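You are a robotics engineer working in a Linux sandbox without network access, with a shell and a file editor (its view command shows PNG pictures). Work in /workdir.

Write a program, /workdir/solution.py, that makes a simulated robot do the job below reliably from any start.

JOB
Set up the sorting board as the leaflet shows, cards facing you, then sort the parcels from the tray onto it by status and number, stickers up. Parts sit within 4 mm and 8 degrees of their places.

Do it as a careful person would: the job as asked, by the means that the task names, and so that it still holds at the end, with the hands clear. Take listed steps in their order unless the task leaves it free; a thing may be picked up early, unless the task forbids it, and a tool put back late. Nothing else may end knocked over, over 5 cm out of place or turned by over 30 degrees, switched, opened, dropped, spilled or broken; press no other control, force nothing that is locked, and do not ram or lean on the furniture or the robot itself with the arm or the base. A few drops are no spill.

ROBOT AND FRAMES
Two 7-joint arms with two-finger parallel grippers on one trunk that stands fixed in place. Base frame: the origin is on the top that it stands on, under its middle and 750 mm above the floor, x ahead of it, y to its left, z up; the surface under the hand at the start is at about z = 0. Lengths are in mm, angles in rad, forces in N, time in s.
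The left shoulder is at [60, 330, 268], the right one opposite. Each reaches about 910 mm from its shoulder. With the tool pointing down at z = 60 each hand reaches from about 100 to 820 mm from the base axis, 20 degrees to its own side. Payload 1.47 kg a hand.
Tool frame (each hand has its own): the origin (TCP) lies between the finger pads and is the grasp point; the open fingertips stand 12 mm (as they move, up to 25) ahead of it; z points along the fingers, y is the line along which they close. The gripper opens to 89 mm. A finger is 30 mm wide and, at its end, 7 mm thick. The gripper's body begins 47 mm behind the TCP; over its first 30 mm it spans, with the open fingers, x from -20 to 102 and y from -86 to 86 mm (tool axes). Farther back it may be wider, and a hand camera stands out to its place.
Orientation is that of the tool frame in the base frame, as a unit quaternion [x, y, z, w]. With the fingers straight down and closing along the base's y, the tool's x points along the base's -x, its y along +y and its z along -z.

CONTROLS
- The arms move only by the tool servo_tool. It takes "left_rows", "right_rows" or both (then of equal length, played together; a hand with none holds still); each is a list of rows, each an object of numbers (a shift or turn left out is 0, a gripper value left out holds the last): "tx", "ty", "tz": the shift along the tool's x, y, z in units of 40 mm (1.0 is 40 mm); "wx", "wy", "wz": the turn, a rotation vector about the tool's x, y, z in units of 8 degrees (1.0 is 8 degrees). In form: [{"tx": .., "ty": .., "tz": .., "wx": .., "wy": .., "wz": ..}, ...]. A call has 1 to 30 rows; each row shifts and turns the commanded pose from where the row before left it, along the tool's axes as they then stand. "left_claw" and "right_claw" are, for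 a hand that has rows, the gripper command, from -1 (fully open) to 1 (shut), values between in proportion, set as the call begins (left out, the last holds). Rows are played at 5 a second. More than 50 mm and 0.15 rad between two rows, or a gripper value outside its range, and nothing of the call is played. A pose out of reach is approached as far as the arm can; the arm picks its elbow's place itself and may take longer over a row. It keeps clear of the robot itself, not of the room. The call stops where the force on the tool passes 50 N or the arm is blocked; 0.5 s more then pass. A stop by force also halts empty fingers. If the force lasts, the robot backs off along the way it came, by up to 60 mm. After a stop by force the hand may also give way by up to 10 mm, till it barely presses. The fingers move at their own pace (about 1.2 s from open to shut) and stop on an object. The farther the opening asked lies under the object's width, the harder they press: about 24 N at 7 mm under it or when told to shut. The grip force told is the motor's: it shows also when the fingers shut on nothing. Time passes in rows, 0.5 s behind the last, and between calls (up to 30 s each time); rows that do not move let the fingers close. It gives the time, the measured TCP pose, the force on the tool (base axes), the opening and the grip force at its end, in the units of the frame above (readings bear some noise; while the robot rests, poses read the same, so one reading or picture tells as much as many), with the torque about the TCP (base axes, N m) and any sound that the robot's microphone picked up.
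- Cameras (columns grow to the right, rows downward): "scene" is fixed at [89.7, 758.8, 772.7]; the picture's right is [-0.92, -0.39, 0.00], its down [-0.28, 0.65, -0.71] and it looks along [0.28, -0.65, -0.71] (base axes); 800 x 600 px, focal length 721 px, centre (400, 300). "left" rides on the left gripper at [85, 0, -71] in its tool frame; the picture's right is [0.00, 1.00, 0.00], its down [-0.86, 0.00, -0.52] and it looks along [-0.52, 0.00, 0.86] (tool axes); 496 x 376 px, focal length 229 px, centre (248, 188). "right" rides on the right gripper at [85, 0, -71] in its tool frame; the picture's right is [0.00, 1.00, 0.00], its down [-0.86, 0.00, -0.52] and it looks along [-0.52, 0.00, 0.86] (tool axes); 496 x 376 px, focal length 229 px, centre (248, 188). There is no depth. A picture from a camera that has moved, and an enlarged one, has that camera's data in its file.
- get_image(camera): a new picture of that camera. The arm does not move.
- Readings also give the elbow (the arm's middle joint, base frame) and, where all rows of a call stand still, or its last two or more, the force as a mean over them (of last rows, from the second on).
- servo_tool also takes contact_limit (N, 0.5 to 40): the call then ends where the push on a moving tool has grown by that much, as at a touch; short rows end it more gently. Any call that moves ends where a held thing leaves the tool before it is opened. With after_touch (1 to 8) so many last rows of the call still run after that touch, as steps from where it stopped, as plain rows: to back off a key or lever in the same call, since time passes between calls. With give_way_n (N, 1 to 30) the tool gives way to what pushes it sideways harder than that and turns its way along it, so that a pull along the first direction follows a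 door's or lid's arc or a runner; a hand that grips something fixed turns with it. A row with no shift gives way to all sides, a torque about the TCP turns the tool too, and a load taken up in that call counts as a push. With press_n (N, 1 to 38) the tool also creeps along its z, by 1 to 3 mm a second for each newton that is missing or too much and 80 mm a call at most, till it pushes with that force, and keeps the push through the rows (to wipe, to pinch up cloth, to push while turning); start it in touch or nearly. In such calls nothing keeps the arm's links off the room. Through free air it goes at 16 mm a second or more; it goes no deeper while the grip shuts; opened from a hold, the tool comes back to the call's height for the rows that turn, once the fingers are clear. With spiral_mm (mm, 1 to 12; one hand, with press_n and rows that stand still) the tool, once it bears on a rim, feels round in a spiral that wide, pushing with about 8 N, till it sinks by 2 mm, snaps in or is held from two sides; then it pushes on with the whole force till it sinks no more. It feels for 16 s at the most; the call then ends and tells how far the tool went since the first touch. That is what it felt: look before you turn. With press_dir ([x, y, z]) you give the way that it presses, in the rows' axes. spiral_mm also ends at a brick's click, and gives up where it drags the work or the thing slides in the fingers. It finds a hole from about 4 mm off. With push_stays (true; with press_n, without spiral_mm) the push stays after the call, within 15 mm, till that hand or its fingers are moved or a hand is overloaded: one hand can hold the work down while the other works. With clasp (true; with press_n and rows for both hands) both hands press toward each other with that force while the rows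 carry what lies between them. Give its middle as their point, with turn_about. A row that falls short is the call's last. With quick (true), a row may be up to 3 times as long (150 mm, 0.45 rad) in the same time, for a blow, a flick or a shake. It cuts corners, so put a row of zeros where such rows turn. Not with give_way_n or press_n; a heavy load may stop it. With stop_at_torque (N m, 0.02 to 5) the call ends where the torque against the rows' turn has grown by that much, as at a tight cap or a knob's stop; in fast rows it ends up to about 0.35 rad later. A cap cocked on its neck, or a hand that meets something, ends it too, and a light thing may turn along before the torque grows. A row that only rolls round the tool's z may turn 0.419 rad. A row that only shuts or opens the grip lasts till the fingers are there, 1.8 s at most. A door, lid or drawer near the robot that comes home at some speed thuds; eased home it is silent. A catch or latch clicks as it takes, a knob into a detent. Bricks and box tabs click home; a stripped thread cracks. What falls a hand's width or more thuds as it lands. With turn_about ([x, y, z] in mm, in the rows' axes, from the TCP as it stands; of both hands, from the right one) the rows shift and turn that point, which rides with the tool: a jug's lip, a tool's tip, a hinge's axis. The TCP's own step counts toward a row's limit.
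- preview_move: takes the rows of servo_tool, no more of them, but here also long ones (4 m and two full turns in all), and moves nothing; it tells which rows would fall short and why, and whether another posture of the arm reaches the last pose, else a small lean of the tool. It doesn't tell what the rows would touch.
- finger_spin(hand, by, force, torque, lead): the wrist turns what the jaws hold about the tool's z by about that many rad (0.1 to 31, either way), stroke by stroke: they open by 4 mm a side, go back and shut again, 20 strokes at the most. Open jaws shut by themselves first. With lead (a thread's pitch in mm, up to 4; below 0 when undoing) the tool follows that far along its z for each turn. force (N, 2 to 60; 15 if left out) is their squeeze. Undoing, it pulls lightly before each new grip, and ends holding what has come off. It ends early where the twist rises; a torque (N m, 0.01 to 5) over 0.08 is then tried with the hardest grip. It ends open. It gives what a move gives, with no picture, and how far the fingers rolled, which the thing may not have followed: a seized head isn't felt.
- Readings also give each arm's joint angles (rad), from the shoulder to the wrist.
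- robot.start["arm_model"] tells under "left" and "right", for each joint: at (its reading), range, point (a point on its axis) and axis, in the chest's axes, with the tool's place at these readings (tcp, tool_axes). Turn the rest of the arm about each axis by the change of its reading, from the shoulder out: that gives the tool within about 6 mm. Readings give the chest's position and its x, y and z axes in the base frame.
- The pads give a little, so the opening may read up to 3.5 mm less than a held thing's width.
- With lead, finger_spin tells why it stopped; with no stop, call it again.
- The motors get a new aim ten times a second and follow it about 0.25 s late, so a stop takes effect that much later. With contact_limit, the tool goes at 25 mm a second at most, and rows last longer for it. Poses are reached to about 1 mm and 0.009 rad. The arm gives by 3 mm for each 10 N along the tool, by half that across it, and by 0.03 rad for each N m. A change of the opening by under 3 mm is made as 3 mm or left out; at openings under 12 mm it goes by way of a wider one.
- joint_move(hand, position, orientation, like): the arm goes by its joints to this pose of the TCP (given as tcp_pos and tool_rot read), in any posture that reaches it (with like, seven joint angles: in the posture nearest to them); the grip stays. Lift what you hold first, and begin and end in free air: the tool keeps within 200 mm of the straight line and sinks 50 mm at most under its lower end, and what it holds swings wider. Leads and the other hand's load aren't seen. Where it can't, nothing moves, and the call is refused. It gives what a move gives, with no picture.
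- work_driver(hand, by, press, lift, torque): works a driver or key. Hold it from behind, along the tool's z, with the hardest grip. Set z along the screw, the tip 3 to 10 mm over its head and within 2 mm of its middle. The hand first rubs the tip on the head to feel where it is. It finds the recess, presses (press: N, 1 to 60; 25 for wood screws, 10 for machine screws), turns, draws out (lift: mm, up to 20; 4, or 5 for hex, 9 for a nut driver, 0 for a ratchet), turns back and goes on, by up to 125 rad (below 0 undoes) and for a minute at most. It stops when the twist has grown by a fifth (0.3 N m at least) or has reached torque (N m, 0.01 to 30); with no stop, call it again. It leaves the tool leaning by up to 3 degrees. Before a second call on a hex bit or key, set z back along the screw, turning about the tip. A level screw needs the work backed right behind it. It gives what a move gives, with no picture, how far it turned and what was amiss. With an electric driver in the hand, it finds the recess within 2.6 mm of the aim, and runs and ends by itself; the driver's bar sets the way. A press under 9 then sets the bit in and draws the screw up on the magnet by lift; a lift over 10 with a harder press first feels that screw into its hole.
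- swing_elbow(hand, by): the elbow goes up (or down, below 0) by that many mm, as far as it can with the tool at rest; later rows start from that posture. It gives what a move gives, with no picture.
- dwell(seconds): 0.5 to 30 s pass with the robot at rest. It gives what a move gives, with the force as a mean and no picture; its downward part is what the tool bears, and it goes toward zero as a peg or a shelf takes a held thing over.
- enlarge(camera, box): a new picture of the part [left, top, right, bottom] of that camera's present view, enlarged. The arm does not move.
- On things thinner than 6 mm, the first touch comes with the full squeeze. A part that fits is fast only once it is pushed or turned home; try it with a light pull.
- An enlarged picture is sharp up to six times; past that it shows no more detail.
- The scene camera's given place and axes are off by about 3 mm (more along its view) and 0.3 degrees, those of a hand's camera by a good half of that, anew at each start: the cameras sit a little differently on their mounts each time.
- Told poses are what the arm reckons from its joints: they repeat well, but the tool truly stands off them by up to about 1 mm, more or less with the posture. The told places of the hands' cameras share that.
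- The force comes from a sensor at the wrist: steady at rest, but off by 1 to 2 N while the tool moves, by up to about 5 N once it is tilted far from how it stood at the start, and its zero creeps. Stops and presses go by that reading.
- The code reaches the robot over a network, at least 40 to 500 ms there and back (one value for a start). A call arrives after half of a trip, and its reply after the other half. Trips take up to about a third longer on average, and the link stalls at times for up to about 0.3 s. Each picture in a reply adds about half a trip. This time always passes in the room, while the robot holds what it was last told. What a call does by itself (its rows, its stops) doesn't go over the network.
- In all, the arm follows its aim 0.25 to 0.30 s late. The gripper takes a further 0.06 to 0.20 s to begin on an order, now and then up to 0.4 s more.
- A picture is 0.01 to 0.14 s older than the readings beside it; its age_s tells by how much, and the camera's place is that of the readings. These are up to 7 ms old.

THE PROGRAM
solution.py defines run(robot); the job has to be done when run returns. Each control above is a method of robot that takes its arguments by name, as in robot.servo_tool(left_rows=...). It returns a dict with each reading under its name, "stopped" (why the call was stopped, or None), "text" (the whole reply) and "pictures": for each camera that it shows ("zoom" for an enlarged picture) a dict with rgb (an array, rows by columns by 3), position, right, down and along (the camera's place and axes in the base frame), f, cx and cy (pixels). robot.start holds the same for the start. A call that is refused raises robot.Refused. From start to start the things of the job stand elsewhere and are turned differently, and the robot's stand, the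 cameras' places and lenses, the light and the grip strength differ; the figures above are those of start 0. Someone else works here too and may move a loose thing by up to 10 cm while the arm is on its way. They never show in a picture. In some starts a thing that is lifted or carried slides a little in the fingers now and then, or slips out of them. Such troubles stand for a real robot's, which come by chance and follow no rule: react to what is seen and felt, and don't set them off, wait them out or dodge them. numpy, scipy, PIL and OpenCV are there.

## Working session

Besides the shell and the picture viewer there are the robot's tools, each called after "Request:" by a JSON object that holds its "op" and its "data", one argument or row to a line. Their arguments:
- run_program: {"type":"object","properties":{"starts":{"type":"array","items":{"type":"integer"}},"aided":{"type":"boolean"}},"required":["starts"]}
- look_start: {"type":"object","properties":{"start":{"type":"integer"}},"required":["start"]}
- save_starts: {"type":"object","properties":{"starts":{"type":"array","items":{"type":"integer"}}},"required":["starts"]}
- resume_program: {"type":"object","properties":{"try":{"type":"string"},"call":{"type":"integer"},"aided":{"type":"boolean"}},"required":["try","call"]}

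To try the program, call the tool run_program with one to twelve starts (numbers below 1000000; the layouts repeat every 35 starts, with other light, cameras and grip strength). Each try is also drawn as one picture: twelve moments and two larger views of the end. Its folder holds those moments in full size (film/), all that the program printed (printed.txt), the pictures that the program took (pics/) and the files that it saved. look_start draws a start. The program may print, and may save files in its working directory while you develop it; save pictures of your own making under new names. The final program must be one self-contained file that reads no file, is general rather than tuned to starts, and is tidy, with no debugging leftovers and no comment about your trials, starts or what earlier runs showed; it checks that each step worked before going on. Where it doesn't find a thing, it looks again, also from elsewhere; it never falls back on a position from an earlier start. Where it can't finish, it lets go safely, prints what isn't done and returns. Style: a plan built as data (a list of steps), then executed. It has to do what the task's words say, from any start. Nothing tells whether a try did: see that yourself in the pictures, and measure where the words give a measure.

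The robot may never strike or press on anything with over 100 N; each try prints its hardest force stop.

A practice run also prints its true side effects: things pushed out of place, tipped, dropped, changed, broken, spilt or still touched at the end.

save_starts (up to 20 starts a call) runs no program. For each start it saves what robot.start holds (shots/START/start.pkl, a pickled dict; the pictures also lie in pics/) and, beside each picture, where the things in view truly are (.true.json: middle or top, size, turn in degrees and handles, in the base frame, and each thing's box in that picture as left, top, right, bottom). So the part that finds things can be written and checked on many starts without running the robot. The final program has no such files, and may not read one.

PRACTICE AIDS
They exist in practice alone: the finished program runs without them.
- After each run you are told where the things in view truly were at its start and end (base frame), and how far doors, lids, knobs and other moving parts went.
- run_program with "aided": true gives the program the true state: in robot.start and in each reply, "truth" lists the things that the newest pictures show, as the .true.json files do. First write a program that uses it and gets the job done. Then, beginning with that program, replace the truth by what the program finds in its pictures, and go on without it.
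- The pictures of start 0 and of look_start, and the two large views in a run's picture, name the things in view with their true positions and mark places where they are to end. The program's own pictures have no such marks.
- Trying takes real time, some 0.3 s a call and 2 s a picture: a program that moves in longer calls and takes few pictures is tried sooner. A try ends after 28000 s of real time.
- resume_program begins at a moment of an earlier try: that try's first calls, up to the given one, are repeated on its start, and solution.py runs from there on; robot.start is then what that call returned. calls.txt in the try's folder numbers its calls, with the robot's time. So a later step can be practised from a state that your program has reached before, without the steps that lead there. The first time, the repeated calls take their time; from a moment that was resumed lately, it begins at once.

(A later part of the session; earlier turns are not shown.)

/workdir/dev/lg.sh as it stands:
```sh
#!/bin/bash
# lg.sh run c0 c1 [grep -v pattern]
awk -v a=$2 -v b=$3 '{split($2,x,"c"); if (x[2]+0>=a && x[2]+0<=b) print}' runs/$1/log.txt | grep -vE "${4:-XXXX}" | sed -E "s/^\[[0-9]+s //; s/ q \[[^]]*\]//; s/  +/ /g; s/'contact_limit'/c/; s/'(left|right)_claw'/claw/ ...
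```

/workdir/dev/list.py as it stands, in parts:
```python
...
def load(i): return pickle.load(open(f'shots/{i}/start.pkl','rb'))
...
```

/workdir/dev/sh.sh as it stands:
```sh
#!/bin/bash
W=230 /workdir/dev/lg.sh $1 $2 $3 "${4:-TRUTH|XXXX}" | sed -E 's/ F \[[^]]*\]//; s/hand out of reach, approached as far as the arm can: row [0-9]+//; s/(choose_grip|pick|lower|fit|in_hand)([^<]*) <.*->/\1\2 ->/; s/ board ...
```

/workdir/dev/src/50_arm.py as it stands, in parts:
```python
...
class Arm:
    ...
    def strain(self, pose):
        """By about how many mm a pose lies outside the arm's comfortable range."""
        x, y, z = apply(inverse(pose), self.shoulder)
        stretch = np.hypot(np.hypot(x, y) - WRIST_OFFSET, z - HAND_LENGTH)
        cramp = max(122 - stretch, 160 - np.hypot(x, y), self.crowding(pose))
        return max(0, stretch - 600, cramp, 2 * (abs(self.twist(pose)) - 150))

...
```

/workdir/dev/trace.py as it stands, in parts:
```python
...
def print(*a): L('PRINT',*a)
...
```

View /workdir/dev/a.png

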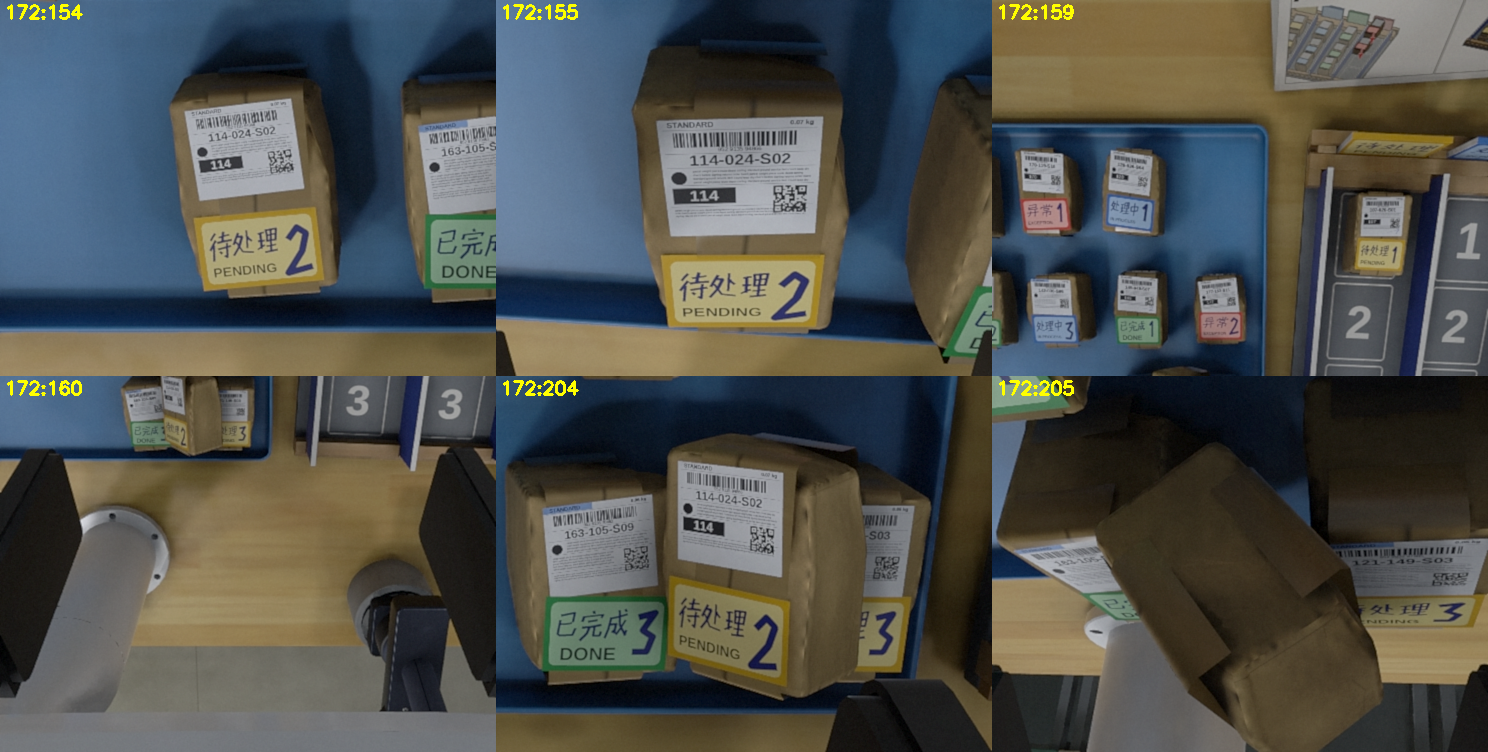

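```bash
cd /workdir; cat dev/drop.py dev/k.py dev/res.py dev/r.py; python3 - <<'E'
import json,glob
f=sorted(glob.glob('/workdir/shots/*/pics/*scene*true.json')+glob.glob('/workdir/shots/*/*scene*true.json'))[0]
j=json.load(open(f)); j=j if isinstance(j,list) else j.get('things',j)
for t in j:
    if 'parcel' in t['name'] or 'tray' in t['name'] or 'stand' in t['name']: print({k:v for k,v in t.items() if k!='box'})
E
dev/sh.sh 041_start181 345 372 'TRUTH|bfit|inspect'; dev/sh.sh 041_start171 362 397 'TRUTH|bfit|inspect'
```

```text
# ======== drop harness
_sd=Job.set_down; _dropped=set(); _rng=[None]; _kind=[None]
def _set_down(self,step,turn):
    part,arm=step.part,self.arm
    if step in _dropped or not isinstance(part,_kind[0]): return _sd(self,step,turn)
    _dropped.add(step)
    goal=at_height(upright(self.board@step.place@frame(*part.lookout,part.height,turn)),CLEAR_Z+part.height)@inverse(self.held)
    arm.rise(goal[2,3],step=20)
    path=arm.path([goal],20); k=int(_rng[0].integers(1,len(path)))
    arm.move(path[k-1],step=20,settle=0)
    arm.move(path[min(k+2,len(path)-1)],step=20,**{arm.side+'_claw':max(-1,1-2*(arm.reading('gripper_width')+10)/89)})
    L('DROP',step)
    raise Trouble('dropped on purpose')
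Job.set_down=_set_down
def _exec(self):
    _rng[0]=np.random.default_rng(int(self.left.camera.rgb.sum())+SEED); _kind[0]=KINDS[_rng[0].integers(len(KINDS))]
    print('MODE',_kind[0].__name__)
    self.clear_arms()
    for arm in self.arms: self.persist('cal',self.calibrate,arm)
    for step in self.plan[:{Divider:5,Card:9,Parcel:20}[_kind[0]]]:
        if not self.persist(step.label,self.put,step): print('FAILED',step.label); return
    print('Done')
Job.execute=_exec
SEED=1; KINDS=(Divider,)

# ======== resume harness: RES set below
def _exec(self):
    for arm,m in zip(self.arms,RES['mounts']): arm.mount=frame(*m)
    self.board=frame(*RES['board']); self.arm=self.arms[RES['arm']]
    for i in RES['placed']: s=self.plan[i]; self.placed[s]=s.place@frame(z=s.part.height)
    if 'pre' in RES: RES['pre'](self)
    for i in RES['do']:
        if not self.persist(self.plan[i].label,self.put,self.plan[i]): break
Job.execute=_exec
_ai=Arm.__init__
def _arm_init(self,robot,side):
    if side not in robot.start.get('pictures',{}): robot.start.setdefault('pictures',{})[side]=robot.get_image(camera=side)['pictures'][side]
    robot.start.setdefault('arm_model',{s:{'point':[[60,330*g,0]]} for s,g in (('left',1),('right',-1))})
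    _ai(self,robot,side)
Arm.__init__=_arm_init
RES={}
{'name': 'small parcel', 'centre': [461.0, 193.0, 25.0], 'size': [50.0, 70.0, 43.0], 'yaw': -91.0, 'tilt': 0, 'foot_top_z': [4.0, 47.0]}
{'name': 'small parcel', 'centre': [249.0, 349.0, 22.0], 'size': [53.0, 74.0, 36.0], 'yaw': -86.0, 'tilt': 0, 'foot_top_z': [4.0, 40.0]}
{'name': 'small parcel', 'centre': [249.0, 193.0, 28.0], 'size': [49.0, 67.0, 48.0], 'yaw': -91.0, 'tilt': 0, 'foot_top_z': [4.0, 52.0]}
{'name': 'small parcel', 'centre': [461.0, 271.0, 25.0], 'size': [52.0, 71.0, 41.0], 'yaw': -94.0, 'tilt': 0, 'foot_top_z': [4.0, 45.0]}
{'name': 'small parcel', 'centre': [461.0, 427.0, 21.0], 'size': [48.0, 75.0, 34.0], 'yaw': -93.0, 'tilt': 0, 'foot_top_z': [4.0, 38.0]}
{'name': 'small parcel', 'centre': [355.0, 349.0, 27.0], 'size': [51.0, 68.0, 46.0], 'yaw': -88.0, 'tilt': 0, 'foot_top_z': [4.0, 50.0]}
c345 p119] . s l 2 <247.8 449.3 93 -174.4 7 0.1> w 88.80 0
c346 p120] fit -> (<283.1 453 41 7.3 -0.2 0>, ([13 0 0 0]))
c347 p120] . s l 1 {claw: -0.44} <247.9 449.4 92.7 -174.4 7 0.1> w 63.90 0
c348 p120] . s l 2 <250.6 449.8 73.9 -174.5 7 0> w 63.90 0
c349 p120] . s l 9 {c: 6} <250.2 449.9 69.3 -174.4 7 0.1> w 63.90 0 left  (row 2: the arm would meet the robot's body; short by 5 mm and 0 r
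c350 p120] . s l 1 {claw: 1} <250.2 450 69.2 -174.4 7 0.1> w 0.00 23
c351 p120] . s l 1 {claw: 0.82} <250.2 450 69.2 -174.4 7 0.1> w 8.10 0
c352 p120] . s l 4 <249.9 449.8 134.8 -174.4 7.1 0> w 8.10 0
c353 p120] . s l 1 {claw: -1} <250.1 449.8 134.6 -174.4 7 0> w 88.80 0
c353 p120] PRINT yellow parcel 2: the fingers missed the yellow parcel 2
c353 p120] >> put yellow parcel 2
c354 p120] . s l 2 <249.7 450.3 220 -174.4 7.2 0> w 88.80 0
c355 p120] . j l 0 <112.2 15.7 300.3 -0.2 -24.1 0.1> w 88.80 0
c359 p123] . j l 0 <347.6 450 388 0.1 -15.9 0> w 88.80 0
c362 p126] find yellow parcel 2 -> (yellow parcel 2, <248.9 449.8 38.6 5.6 0.1 0>)
c362 p126] choose_grip yellow parcel 2 -> (5.09, left, <0 0 -5.6 180 7 0>, 0)
c363 p126] . s l 27 <249.6 450.5 135 -174.5 7 -0.1> w 88.80 0
c364 p126] . s l 2 <248.5 449.3 93.2 -174.6 7 -0.1> w 88.80 0
c365 p127] fit -> (<283.3 453.2 41 7.4 -0.1 -0.1>, ([13 0 0 0]))
c366 p127] . s l 1 {claw: -0.44} <249.1 448.6 93.2 -174.6 7 -0.1> w 63.90 0
c367 p127] . s l 2 <250.6 450.2 73.3 -174 6.8 0.2> w 63.90 0
c368 p127] . s l 9 {c: 6} <250 449.7 68.5 -174 6.8 0.2> w 63.90 0 left  (row 2: the arm would meet the robot's body; short by 5 mm and 0 rad
c369 p127] . s l 1 {claw: 1} <249.6 450.3 68.7 -174.1 6.8 0.2> w 0.00 22
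c370 p127] . s l 1 {claw: 0.82} <249.6 450.3 68.7 -174.1 6.8 0.2> w 8.10 0
c371 p127] . s l 4 <249.5 449.5 134.8 -174 6.9 0.1> w 8.10 0
c372 p127] . s l 1 {claw: -1} <249.8 449.7 134.7 -174.1 6.8 0.2> w 88.80 0
c372 p127] PRINT yellow parcel 2: the fingers missed the yellow parcel 2
c372 p127] >> put yellow parcel 2
c362 p123] fit -> (<278.9 292.7 51.9 -0.1 -0.1 0>, ([15 0 0 0]))
c363 p123] . s l 1 {claw: -0.44} <250.6 290.5 102.5 -0.2 0 -0.1> w 63.80 0
c364 p123] . s l 2 <248.9 292.8 81.8 -0.1 0.1 -0.1> w 63.80 0
c365 p123] . s l 9 {c: 6} <249.3 293 76.4 -0.2 0 -0.1> w 63.80 0 left  (row 2: the arm would meet the robot's body; short by 4 mm and 0 rad)
c366 p123] . s l 1 {claw: 1} <249.2 293 76.3 -0.1 0.1 0.3> w 0.00 22
c367 p123] . s l 1 {claw: 0.82} <249.4 292.9 76.6 -0.1 0 0.2> w 8.00 0
c368 p123] . s l 3 <249 293.2 135 -0.1 -0.1 0.2> w 8.00 0
c369 p123] . s l 1 {claw: -1} <248.9 293.1 134.8 -0.1 0 0.3> w 88.90 0
c369 p123] PRINT yellow parcel 3: the fingers missed the yellow parcel 3
c369 p123] >> put yellow parcel 3
c370 p123] . s l 2 <249.2 292.8 219.7 -0.1 -0.1 0.3> w 88.90 0
c371 p123] . j l 0 <197 146.3 300.6 -0.2 -23.8 0.1> w 88.90 0
c375 p126] . j l 0 <347.7 291.2 388 0.3 -15.9 -0.3> w 88.90 0
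c378 p129] find yellow parcel 3 -> (yellow parcel 3, <248.3 302 49.3 -0.4 0 0>)
c378 p129] choose_grip yellow parcel 3 -> (2.95, left, <0 0 -8 0 7 0>, 0)
c379 p129] . s l 9 <249.3 303.6 134.9 -0.7 6.9 0.2> w 88.90 0
c380 p129] . s l 2 <247.8 302 101.1 -0.2 7.2 0.1> w 88.90 0
c381 p130] fit -> (<279 302.4 52.1 -0.3 -0.1 0>, ([15 0 0 0]))
c382 p130] . s l 1 {claw: -0.44} <247.6 302.1 102 -0.2 7.2 0.1> w 63.80 0
c383 p130] . s l 2 <248.9 302.3 81.8 -0.7 6.7 0.1> w 63.80 0
c384 p130] . s l 9 {c: 6} <250.6 302.3 60.3 -0.1 7.1 0.2> w 63.80 0 stopped in row 7 TOUCH
c384 p130] >> make_room yellow parcel 3 <249.2 302.7 52 -0.4 0 0> <0 0 -8 0 7 0>
c385 p130] . s l 4 <249.8 303.9 219.8 -0.2 6.9 0.1> w 63.80 0
c386 p130] . j l 0 <200.8 302.3 380 -0.1 -24.1 0.2> w 63.80 0
c389 p132] . s l 1 {claw: 0.51} <200.8 302.5 380.4 0.1 -24.1 0.1> w 22.00 0
c390 p132] . s l 8 <248.3 301.9 135 -0.3 -0.1 0> w 22.00 0
c391 p132] . s l 2 <249.1 303 126.4 -0.6 0.2 -0.1> w 22.00 0
c392 p132] . s l 10 {c: 6} <248.6 303.1 83.8 -0.6 0.1 0> w 22.00 0
c393 p132] . s l 11 {c: 4} <249.3 303.1 77.1 -0.6 0.1 0> w 22.00 0 stopped in row 7 TOUCH
c393 p132] lower -> 1.08
c394 p132] . s l 14 {'press_n': 6} <241.7 287.7 77 -0.6 0 0.1> w 22.40 1
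c395 p132] . s l 1 {claw: 0.32} <241.5 287.7 77 -0.6 0 0.2> w 30.00 0
c396 p132] . s l 3 <240.3 286.9 132.7 -0.6 -0.1 0.2> w 30.00 0
c397 p132] . s l 1 {claw: -1} <240.7 286.9 133 -0.2 -0.1 0.2> w 88.50 0
c397 p132] PRINT yellow parcel 3: the fingers met something
c397 p132] >> put yellow parcel 3
```

```bash
cd /workdir; grep -h "cramp =" /tmp/src_v*/50_arm.py; grep -h "would meet" runs/041_start*/log.txt runs/039_start*/log.txt | wc -l; for d in runs/041_start* runs/039_start*; do grep -H "would meet" $d/log.txt | sed -E 's/runs.//; s/.log.txt//; s/ F \[[^]]*\]//; s/ q \[[^]]*\]//; s/hand out of reach, approached as far as the arm can: row [0-9]+//' | cut -c1-200; done | head -30; grep -h choose_grip runs/041_start202/log.txt runs/041_start204/log.txt | grep parcel | cut -c1-150
```

```text
        cramp = max(150 - stretch, 170 - np.hypot(x, y), self.crowding(pose))
36
041_start171:[518s c365 p123]       . s l 9 {'contact_limit': 6} <249.3 293.0 76.4 -0.2 -0.0 -0.1> w 63.80 0 left  (row 2: the arm would meet the robot's body; short by 4.0 mm and 0.0 rad)
041_start181:[516s c349 p120]       . s l 9 {'contact_limit': 6} <250.2 449.9 69.3 -174.4 7.0 0.1> w 63.90 0 left  (row 2: the arm would meet the robot's body; short by 5.0 mm and 0.0 rad)
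041_start181:[544s c368 p127]       . s l 9 {'contact_limit': 6} <250.0 449.7 68.5 -174.0 6.8 0.2> w 63.90 0 left  (row 2: the arm would meet the robot's body; short by 5.0 mm and 0.0 rad)
041_start181:[903s c605 p210]       . s l 9 {'contact_limit': 6} <249.6 370.3 76.0 -0.3 -0.2 -0.3> w 63.90 0 left  (row 2: the arm would meet the robot's body; short by 5.0 mm and 0.0 rad)
041_start186:[122s c74 p22]       . s r 16  <37.4 -23.8 300.6 3.6 -23.1 -0.3> w 88.50 0 right  (row 14: the arm would meet the robot's body; short by 3.0 mm and 0.07 rad)
041_start186:[603s c400 p136]       . s l 9 {'contact_limit': 6} <250.1 450.8 67.6 -174.5 6.8 -0.2> w 63.90 0 left  (row 2: the arm would meet the robot's body; short by 4.0 mm and 0.0 rad)
041_start186:[633s c419 p143]       . s l 9 {'contact_limit': 6} <250.3 451.3 67.9 -174.9 7.5 0.1> w 63.90 0 left  (row 2: the arm would meet the robot's body; short by 4.0 mm and 0.0 rad)
041_start186:[1106s c705 p236]       . s l 10  <52.2 -24.4 302.6 0.1 -24.0 -0.1> w 88.80 0 left  (row 8: the arm would meet the robot's body; short by 15.0 mm and 0.0 rad)
039_start147:[919s c660 p226]       . s l 26  <200.9 -237.8 144.8 -0.1 -0.3 0.0> w 52.80 23 left  (row 24: the arm would meet the other arm; short by 17.0 mm and 0.0 rad)
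039_start147:[937s c672 p228]       . s l 9  <226.8 -237.9 291.3 0.1 -39.0 -0.0> w 88.70 0 left  (row 7: the arm would meet the other arm; short by 9.0 mm and 0.0 rad)
039_start151:[123s c75 p23]       . s r 16  <38.6 -23.7 300.2 3.1 -23.5 -0.3> w 88.90 0 right  (row 14: the arm would meet the robot's body; short by 2.0 mm and 0.052 rad)
039_start151:[370s c225 p73]       . s r 2  <128.9 133.5 159.9 2.3 0.1 0.2> w 88.40 0 right  (row 1: the arm would meet the other arm; short by 17.0 mm and 0.0 rad)
039_start151:[1085s c637 p209]       . s l 10  <54.5 -26.4 299.8 0.1 -24.2 -0.1> w 88.90 0 left  (row 8: the arm would meet the robot's body; short by 19.0 mm and 0.0 rad)
039_start167:[535s c362 p122]       . s r 2  <197.8 342.6 121.4 -0.1 -9.9 -0.2> w 88.80 0 right  (row 1: the arm would meet the other arm; short by 20.0 mm and 0.0 rad)
039_start167:[538s c365 p123]       . s r 2  <197.9 342.6 121.3 -0.1 -9.9 -0.2> w 64.00 0 right  (row 1: the arm would meet the other arm; short by 40.0 mm and 0.0 rad)
039_start167:[538s c366 p123]       . s r 2  <197.9 342.6 121.3 -0.1 -9.9 -0.2> w 64.00 0 right  (row 1: the arm would meet the other arm; short by 40.0 mm and 0.0 rad)
039_start167:[539s c367 p123]       . s r 2  <197.9 342.6 121.3 -0.1 -9.9 -0.2> w 64.00 0 right  (row 1: the arm would meet the other arm; short by 40.0 mm and 0.0 rad)
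039_start167:[542s c370 p123]       . s r 2  <197.8 341.8 134.9 -0.1 -9.8 -0.2> w 88.80 0 right  (row 1: the arm would meet the other arm; short by 43.0 mm and 0.0 rad)
039_start167:[544s c371 p123]       . s r 4  <197.8 341.8 134.9 -0.1 -9.8 -0.2> w 88.80 0 right  (row 1: the arm would meet the other arm; short by 39.0 mm and 0.0 rad)
039_start167:[544s c372 p123]       . s r 8  <197.8 341.8 134.9 -0.1 -9.8 -0.2> w 88.80 0 right  (row 1: the arm would meet the other arm; short by 36.0 mm and 0.087 rad)
039_start167:[546s c375 p125]       . s r 2  <197.8 341.8 134.9 -0.1 -9.8 -0.2> w 88.80 0 right  (row 1: the arm would meet the other arm; short by 43.0 mm and 0.0 rad)
039_start167:[552s c379 p127]       . s r 9  <224.2 207.0 292.0 0.2 -39.0 0.0> w 88.80 0 right  (row 7: the arm would meet the other arm; short by 14.0 mm and 0.0 rad)
039_start167:[567s c389 p133]       . s r 22  <201.9 338.6 136.0 -0.3 -9.8 -0.1> w 88.80 0 right  (row 20: the arm would meet the other arm; short by 9.0 mm and 0.0 rad)
039_start167:[568s c390 p133]       . s r 2  <198.9 341.3 119.0 -0.2 -9.8 0.0> w 88.80 0 right  (row 1: the arm would meet the other arm; short by 18.0 mm and 0.0 rad)
039_start167:[570s c393 p134]       . s r 2  <198.9 341.3 119.1 0.3 -9.6 -0.0> w 64.00 0 right  (row 1: the arm would meet the other arm; short by 38.0 mm and 0.017 rad)
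039_start167:[571s c394 p134]       . s r 2  <198.9 341.3 119.1 0.3 -9.6 -0.0> w 64.00 0 right  (row 1: the arm would meet the other arm; short by 38.0 mm and 0.017 rad)
039_start167:[572s c395 p134]       . s r 2  <198.9 341.3 119.1 0.3 -9.6 -0.0> w 64.00 0 right  (row 1: the arm would meet the other arm; short by 38.0 mm and 0.017 rad)
039_start167:[575s c398 p134]       . s r 2  <198.3 341.1 133.8 0.3 -9.6 -0.0> w 88.80 0 right  (row 1: the arm would meet the other arm; short by 43.0 mm and 0.0 rad)
039_start167:[576s c399 p134]       . s r 4  <198.3 341.1 133.8 0.3 -9.6 -0.0> w 88.80 0 right  (row 1: the arm would meet the other arm; short by 39.0 mm and 0.0 rad)
039_start167:[577s c400 p134]       . s r 8  <198.4 341.1 133.8 0.3 -9.6 -0.0> w 88.80 0 right  (row 1: the arm would meet the other arm; short by 36.0 mm and 0.087 rad)
[454s c305 p104]    choose_grip  yellow parcel 1 <411.7 343.1 43.5 -1.6 -0.0 -0.1> -> (0.39, left, <0.0 0.0 -8.0 0.0 0.0 0.0>, 0)
[490s c332 p113]    choose_grip  yellow parcel 2 <195.7 501.8 37.0 5.5 -0.1 0.0> -> (0.93, left, <0.0 0.0 -4.0 0.0 0.0 0.0>, 0)
[529s c359 p122]    choose_grip  yellow parcel 3 <199.1 343.9 48.3 -0.3 -0.1 -0.0> -> (4.74, left, <0.0 0.0 -8.0 0.0 14.0 0.0>, 0)
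[576s c388 p132]    choose_grip  blue parcel 1 <410.6 420.9 42.3 -7.9 -0.0 -0.0> -> (0.66, left, <0.0 0.0 -8.0 0.0 0.0 0.0>, 0)
[617s c415 p141]    choose_grip  blue parcel 2 <409.2 578.7 35.8 -4.6 -0.0 0.1> -> (0.81, left, <0.0 0.0 -2.8 0.0 0.0 0.0>, 0)
[659s c442 p150]    choose_grip  blue parcel 3 <305.7 500.0 47.6 -0.6 -0.2 0.1> -> (1.04, left, <0.0 0.0 -8.0 0.0 0.0 0.0>, 0)
[675s c456 p157]    choose_grip  blue parcel 3 <229.8 515.3 47.0 2.1 -0.1 0.0> -> (1.04, left, <0.0 0.0 -8.0 0.0 0.0 0.0>, 0)
[717s c483 p166]    choose_grip  green parcel 1 <303.9 422.3 40.4 -0.7 -0.0 -0.1> -> (0.86, left, <0.0 0.0 -7.4 0.0 0.0 0.0>, 0)
[759s c510 p175]    choose_grip  green parcel 2 <301.6 579.0 33.9 -6.2 -0.1 0.1> -> (1.04, left, <0.0 0.0 -0.9 0.0 0.0 0.0>, 0)
[803s c538 p184]    choose_grip  green parcel 3 <198.1 421.2 45.1 -0.5 -0.3 -0.1> -> (5.28, left, <0.0 0.0 -8.0 0.0 14.0 0.0>, 0)
[852s c567 p194]    choose_grip  red parcel 1 <410.2 501.4 39.1 1.2 -0.0 0.0> -> (1.02, left, <0.0 0.0 -6.1 0.0 0.0 0.0>, 0)
[896s c595 p203]    choose_grip  red parcel 2 <306.7 343.1 32.7 -0.1 0.2 0.2> -> (1.17, left, <0.0 0.0 0.0 0.0 0.0 0.0>, 0)
[468s c305 p104]    choose_grip  yellow parcel 1 <410.0 291.7 44.4 -1.7 0.0 -0.0> -> (0.66, left, <0.0 0.0 -8.0 0.0 0.0 0.0>, 0)
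[506s c332 p113]    choose_grip  yellow parcel 2 <194.4 450.0 37.5 5.5 -0.1 -0.0> -> (2.88, left, <0.0 0.0 -4.5 0.0 7.0 0.0>, 0)
[546s c359 p122]    choose_grip  yellow parcel 3 <197.6 292.6 49.5 -0.2 -0.1 -0.0> -> (3.56, right, <0.0 0.0 -8.0 0.0 0.0 0.0>, 0)
[590s c388 p131]    choose_grip  blue parcel 1 <409.5 369.6 42.8 -7.9 -0.0 -0.0> -> (0.90, left, <0.0 0.0 -8.0 0.0 0.0 0.0>, 0)
[630s c415 p140]    choose_grip  blue parcel 2 <407.9 527.3 36.1 -4.6 -0.0 0.0> -> (1.09, left, <0.0 0.0 -3.1 0.0 0.0 0.0>, 0)
[674s c443 p149]    choose_grip  blue parcel 3 <304.5 448.2 47.8 -0.8 -0.0 -0.0> -> (1.34, left, <0.0 0.0 -8.0 0.0 0.0 0.0>, 0)
[716s c470 p158]    choose_grip  green parcel 1 <302.4 370.9 41.1 -0.8 0.0 0.0> -> (1.07, left, <0.0 0.0 -8.0 0.0 0.0 0.0>, 0)
[757s c497 p167]    choose_grip  green parcel 2 <300.6 527.1 34.2 -6.2 -0.1 0.0> -> (1.24, left, <0.0 0.0 -1.2 0.0 0.0 0.0>, 0)
[802s c525 p176]    choose_grip  green parcel 3 <196.8 369.6 45.9 -0.5 -0.1 -0.1> -> (5.50, left, <0.0 0.0 -8.0 0.0 14.0 0.0>, 0)
[819s c539 p183]    choose_grip  green parcel 3 <185.4 437.1 45.7 -0.9 -0.0 0.1> -> (5.50, left, <0.0 0.0 -8.0 0.0 14.0 0.0>, 0)
[863s c566 p192]    choose_grip  red parcel 1 <408.6 449.8 39.6 1.3 -0.0 0.0> -> (1.19, left, <0.0 0.0 -6.6 0.0 0.0 0.0>, 0)
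[890s c585 p199]    choose_grip  red parcel 1 <402.9 445.6 39.3 3.4 -0.0 -0.0> -> (1.19, left, <0.0 0.0 -6.3 0.0 0.0 0.0>, 0)
[934s c613 p208]    choose_grip  red parcel 2 <305.4 291.7 33.3 -0.1 0.1 0.1> -> (1.34, left, <0.0 0.0 -0.3 0.0 0.0 0.0>, 0)
```

View /workdir/runs/041_start173/film.png

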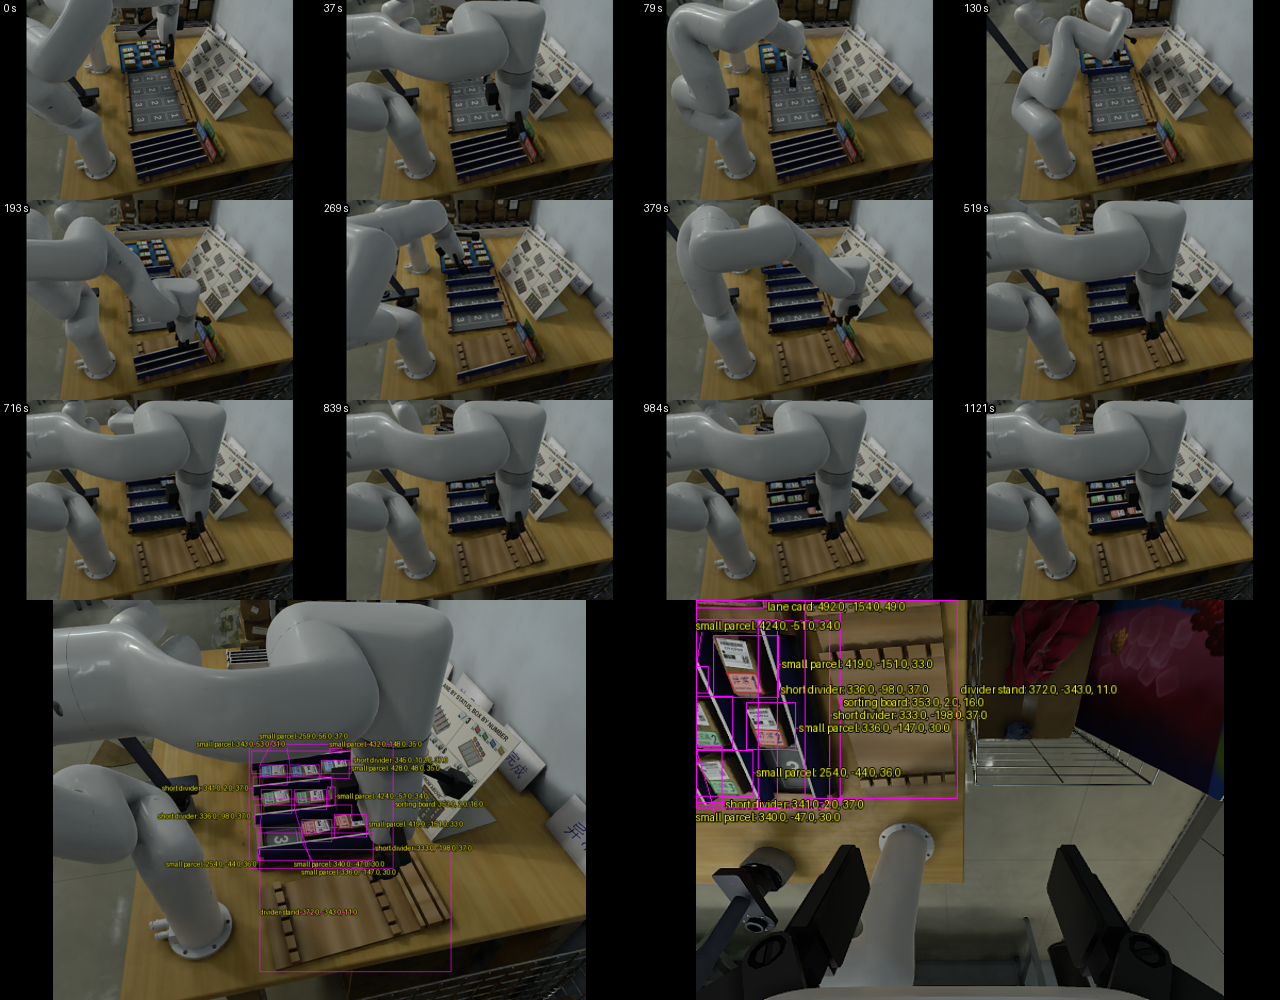

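```bash
cd /workdir; sed -i 's/max(122 - stretch, 160/max(135 - stretch, 160/' dev/src/50_arm.py; grep -E " c36[0-8] " runs/041_start202/log.txt | grep '\. s' | cut -c1-220; grep -h -E '\. j [lr] 0  <3(49|50|51)\.. -?[34][0-9][0-9]\.. 3(59|60)' runs/041_start173/log.txt runs/041_start182/log.txt runs/039_start147/log.txt| sed -E 's/ F .* q/ q/' | cut -c1-140 | awk 'NR%3==0'; grep -n ">> put  yellow parcel 1" runs/041_start*/log.txt; grep -h camera_mount runs/041_start17[23]/log.txt | sed 's/.*->//'; nproc; cat dev/slips.py
```

```text
[533s c360 p122]       . s l 10  <198.8 343.8 134.3 0.0 13.8 0.2> F [0.  0.5 0. ] w 88.90 0 q [  -0.4   -1.     0.3    3.     0.2    1.4   -0.3 -147.   236.   461. ]
[534s c361 p122]       . s l 2  <199.1 343.3 100.0 -0.5 14.2 -0.1> F [-0.1  0.2  0.3] w 88.90 0 q [  -0.4   -0.9    0.4    3.1    0.3    1.2   -0.3 -130.   240.   479. ]
[536s c363 p123]       . s l 1 {'left_claw': -0.44} <199.0 343.4 99.9 -0.5 14.3 0.1> F [0.  0.2 0.2] w 64.00 0 q [  -0.4   -0.9    0.4    3.1    0.3    1.2   -0.3 -130.   240.   478. ]
[537s c364 p123]       . s l 2  <198.5 343.8 82.6 -0.6 13.8 -0.4> F [ 0.2 -0.2  0.4] w 64.00 0 q [  -0.3   -0.9    0.4    3.1    0.3    1.2   -0.3 -122.   245.   488. ]
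[541s c365 p123]       . s l 9 {'contact_limit': 6} <198.9 343.9 43.2 -0.4 13.9 0.4> F [ 0.1  0.6 -0.1] w 64.00 0 q [  0.8  -1.2  -1.3   3.1  -1.1   1.5   0.7 -96.  559.  377. ]
[543s c366 p123]       . s l 1 {'left_claw': 1.0} <198.9 343.9 43.4 -0.4 13.9 0.4> F [0.1 0.6 0.4] w 49.10 27 q [  0.8  -1.2  -1.3   3.1  -1.1   1.5   0.7 -96.  558.  377. ]
[545s c367 p123]       . s l 6  <199.0 344.0 145.5 -0.4 14.1 0.3> F [ 0.1 -0.3 -1. ] w 49.10 28 q [  0.9  -1.4  -0.8   2.9  -0.7   1.7   0.7 -97.  568.  353. ]
[548s c368 p123]       . s l 9  <176.4 208.3 145.3 -0.9 13.9 0.4> F [ 0.   0.5 -0.2] w 49.10 28 q [  1.3  -1.1  -0.7   2.9  -0.4   1.4   1.1  21.  570.  439. ]
[9s c3 p0]       . j l 0  <350.3 449.8 360.2 0.0 0.0 -0.1> q [  0.4  -0.7  -0.5   2.2  -0.3   1.6  -0.  -65.  413.  525. ]
[517s c301 p101]       . j r 0  <350.0 -450.4 360.3 0.1 0.2 0.1> q [   0.4   -0.7   -0.5    2.1   -0.3    1.6   -0.   -65.  -413.   525. ]
[1120s c683 p260]       . j r 0  <350.5 -449.9 360.2 0.1 0.2 -0.1> q [   0.4   -0.7   -0.5    2.1   -0.3    1.6   -0.   -65.  -412.   526. ]
[8s c2 p0]       . j l 0  <350.1 369.9 359.6 0.0 -0.2 -0.0> q [  0.6  -0.7  -0.5   2.2  -0.3   1.6   0.2 -60.  439.  518. ]
[11s c5 p0]       . j l 0  <350.3 369.6 359.7 -0.1 -0.2 0.0> q [  0.6  -0.7  -0.5   2.2  -0.3   1.6   0.2 -60.  439.  518. ]
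[548s c356 p129]       . j r 0  <349.9 -450.4 360.0 0.2 -0.0 0.1> q [   0.4   -0.7   -0.5    2.2   -0.3    1.6   -0.   -66.  -413.   525. ]
[1009s c649 p229]       . j l 0  <350.3 372.9 359.6 -0.0 -0.1 -0.0> q [  0.6  -0.7  -0.5   2.2  -0.3   1.6   0.2 -60.  439.  518. ]
[1135s c755 p295]       . j l 0  <350.3 372.7 359.6 -0.0 -0.1 0.1> q [  0.6  -0.7  -0.5   2.2  -0.3   1.6   0.2 -60.  438.  518. ]
[7s c2 p0]       . j l 0  <349.5 369.9 360.1 -0.1 -0.1 0.2> q [ -0.1  -0.6   0.    2.2  -0.    1.5  -0.1 -67.  313.  537. ]
[9s c5 p0]       . j l 0  <349.8 369.7 360.3 -0.2 -0.1 0.2> q [ -0.1  -0.6   0.    2.2  -0.    1.5  -0.1 -67.  313.  537. ]
[592s c428 p150]       . j r 0  <350.6 -450.5 360.1 -0.3 0.2 0.1> q [  -0.4   -0.5   -0.     2.2   -0.     1.5   -0.4  -39.  -290.   546. ]
[943s c680 p234]       . j l 0  <350.4 371.8 360.2 -0.1 -0.1 0.1> q [ -0.1  -0.6  -0.    2.2  -0.    1.5  -0.1 -66.  313.  537. ]
[1089s c814 p309]       . j l 0  <350.7 373.4 360.1 -0.1 -0.2 0.0> q [ -0.1  -0.6  -0.    2.2  -0.    1.5  -0.1 -66.  313.  537. ]
[1092s c817 p309]       . j r 0  <350.5 -449.7 360.2 0.1 -0.1 0.1> q [  -0.4   -0.5   -0.     2.2   -0.     1.5   -0.4  -40.  -290.   545. ]
runs/041_start170/log.txt:434:[536s c379 p124] >> put  yellow parcel 1
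runs/041_start171/log.txt:341:[434s c300 p101] >> put  yellow parcel 1
runs/041_start172/log.txt:509:[781s c451 p142] >> put  yellow parcel 1
runs/041_start173/log.txt:341:[513s c300 p101] >> put  yellow parcel 1
runs/041_start174/log.txt:407:[490s c357 p119] >> put  yellow parcel 1
runs/041_start181/log.txt:352:[457s c311 p107] >> put  yellow parcel 1
runs/041_start182/log.txt:388:[545s c355 p129] >> put  yellow parcel 1
runs/041_start186/log.txt:413:[545s c362 p123] >> put  yellow parcel 1
runs/041_start189/log.txt:457:[579s c398 p120] >> put  yellow parcel 1
runs/041_start199/log.txt:353:[442s c310 p103] >> put  yellow parcel 1
runs/041_start202/log.txt:341:[448s c300 p101] >> put  yellow parcel 1
runs/041_start204/log.txt:341:[463s c300 p101] >> put  yellow parcel 1
 (<-1.1 1.2 -1.2 0.1 0.1 -0.2>, <346.7 -98.7 -0.0 -2.3 0.0 0.0>)
 (<-0.7 -0.5 -0.6 -0.0 -0.1 -0.0>, <345.4 -97.4 -0.0 -2.1 0.0 0.0>)
 (<-1.1 0.4 0.8 -0.0 -0.1 0.1>, <354.1 2.7 0.0 -2.5 0.0 0.0>)
 (<0.6 -1.6 -3.0 0.0 0.0 0.1>, <352.7 1.4 -0.0 -2.3 0.0 0.0>)
2
import sys,glob,re
for f in sorted(glob.glob(f'runs/{sys.argv[1]}_start*/log.txt')):
    L=open(f).read().split('\n')
    for i,l in enumerate(L):
        if '. s ' in l and 'held thing left' in l:
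            c=re.search(r' c(\d+) ',l)[1]
            pick=[k for k in L[:i] if ' pick ' in k][-1]
            T=[' '.join(k.split('TRUTH')[1].replace('.0','').split()[1:7]) for k in L[i:i+12] if 'TRUTH' in k and int(re.search(r' c(\d+) ',k)[1])<=int(c)+2]
            print(f.split('/')[1][9:],'c'+c,'pick c'+re.search(r' c(\d+) ',pick)[1],re.search(r'pick +([^<]+)',pick)[1],'from',' '.join(pick.split('->')[1].split()[:2]),'hand',' '.join(re.search('<(.*?)>',l)[1].split()[:4]),re.search(r'row \d+',l)[0],'thud'*('thud' in l),T[-3:])
```

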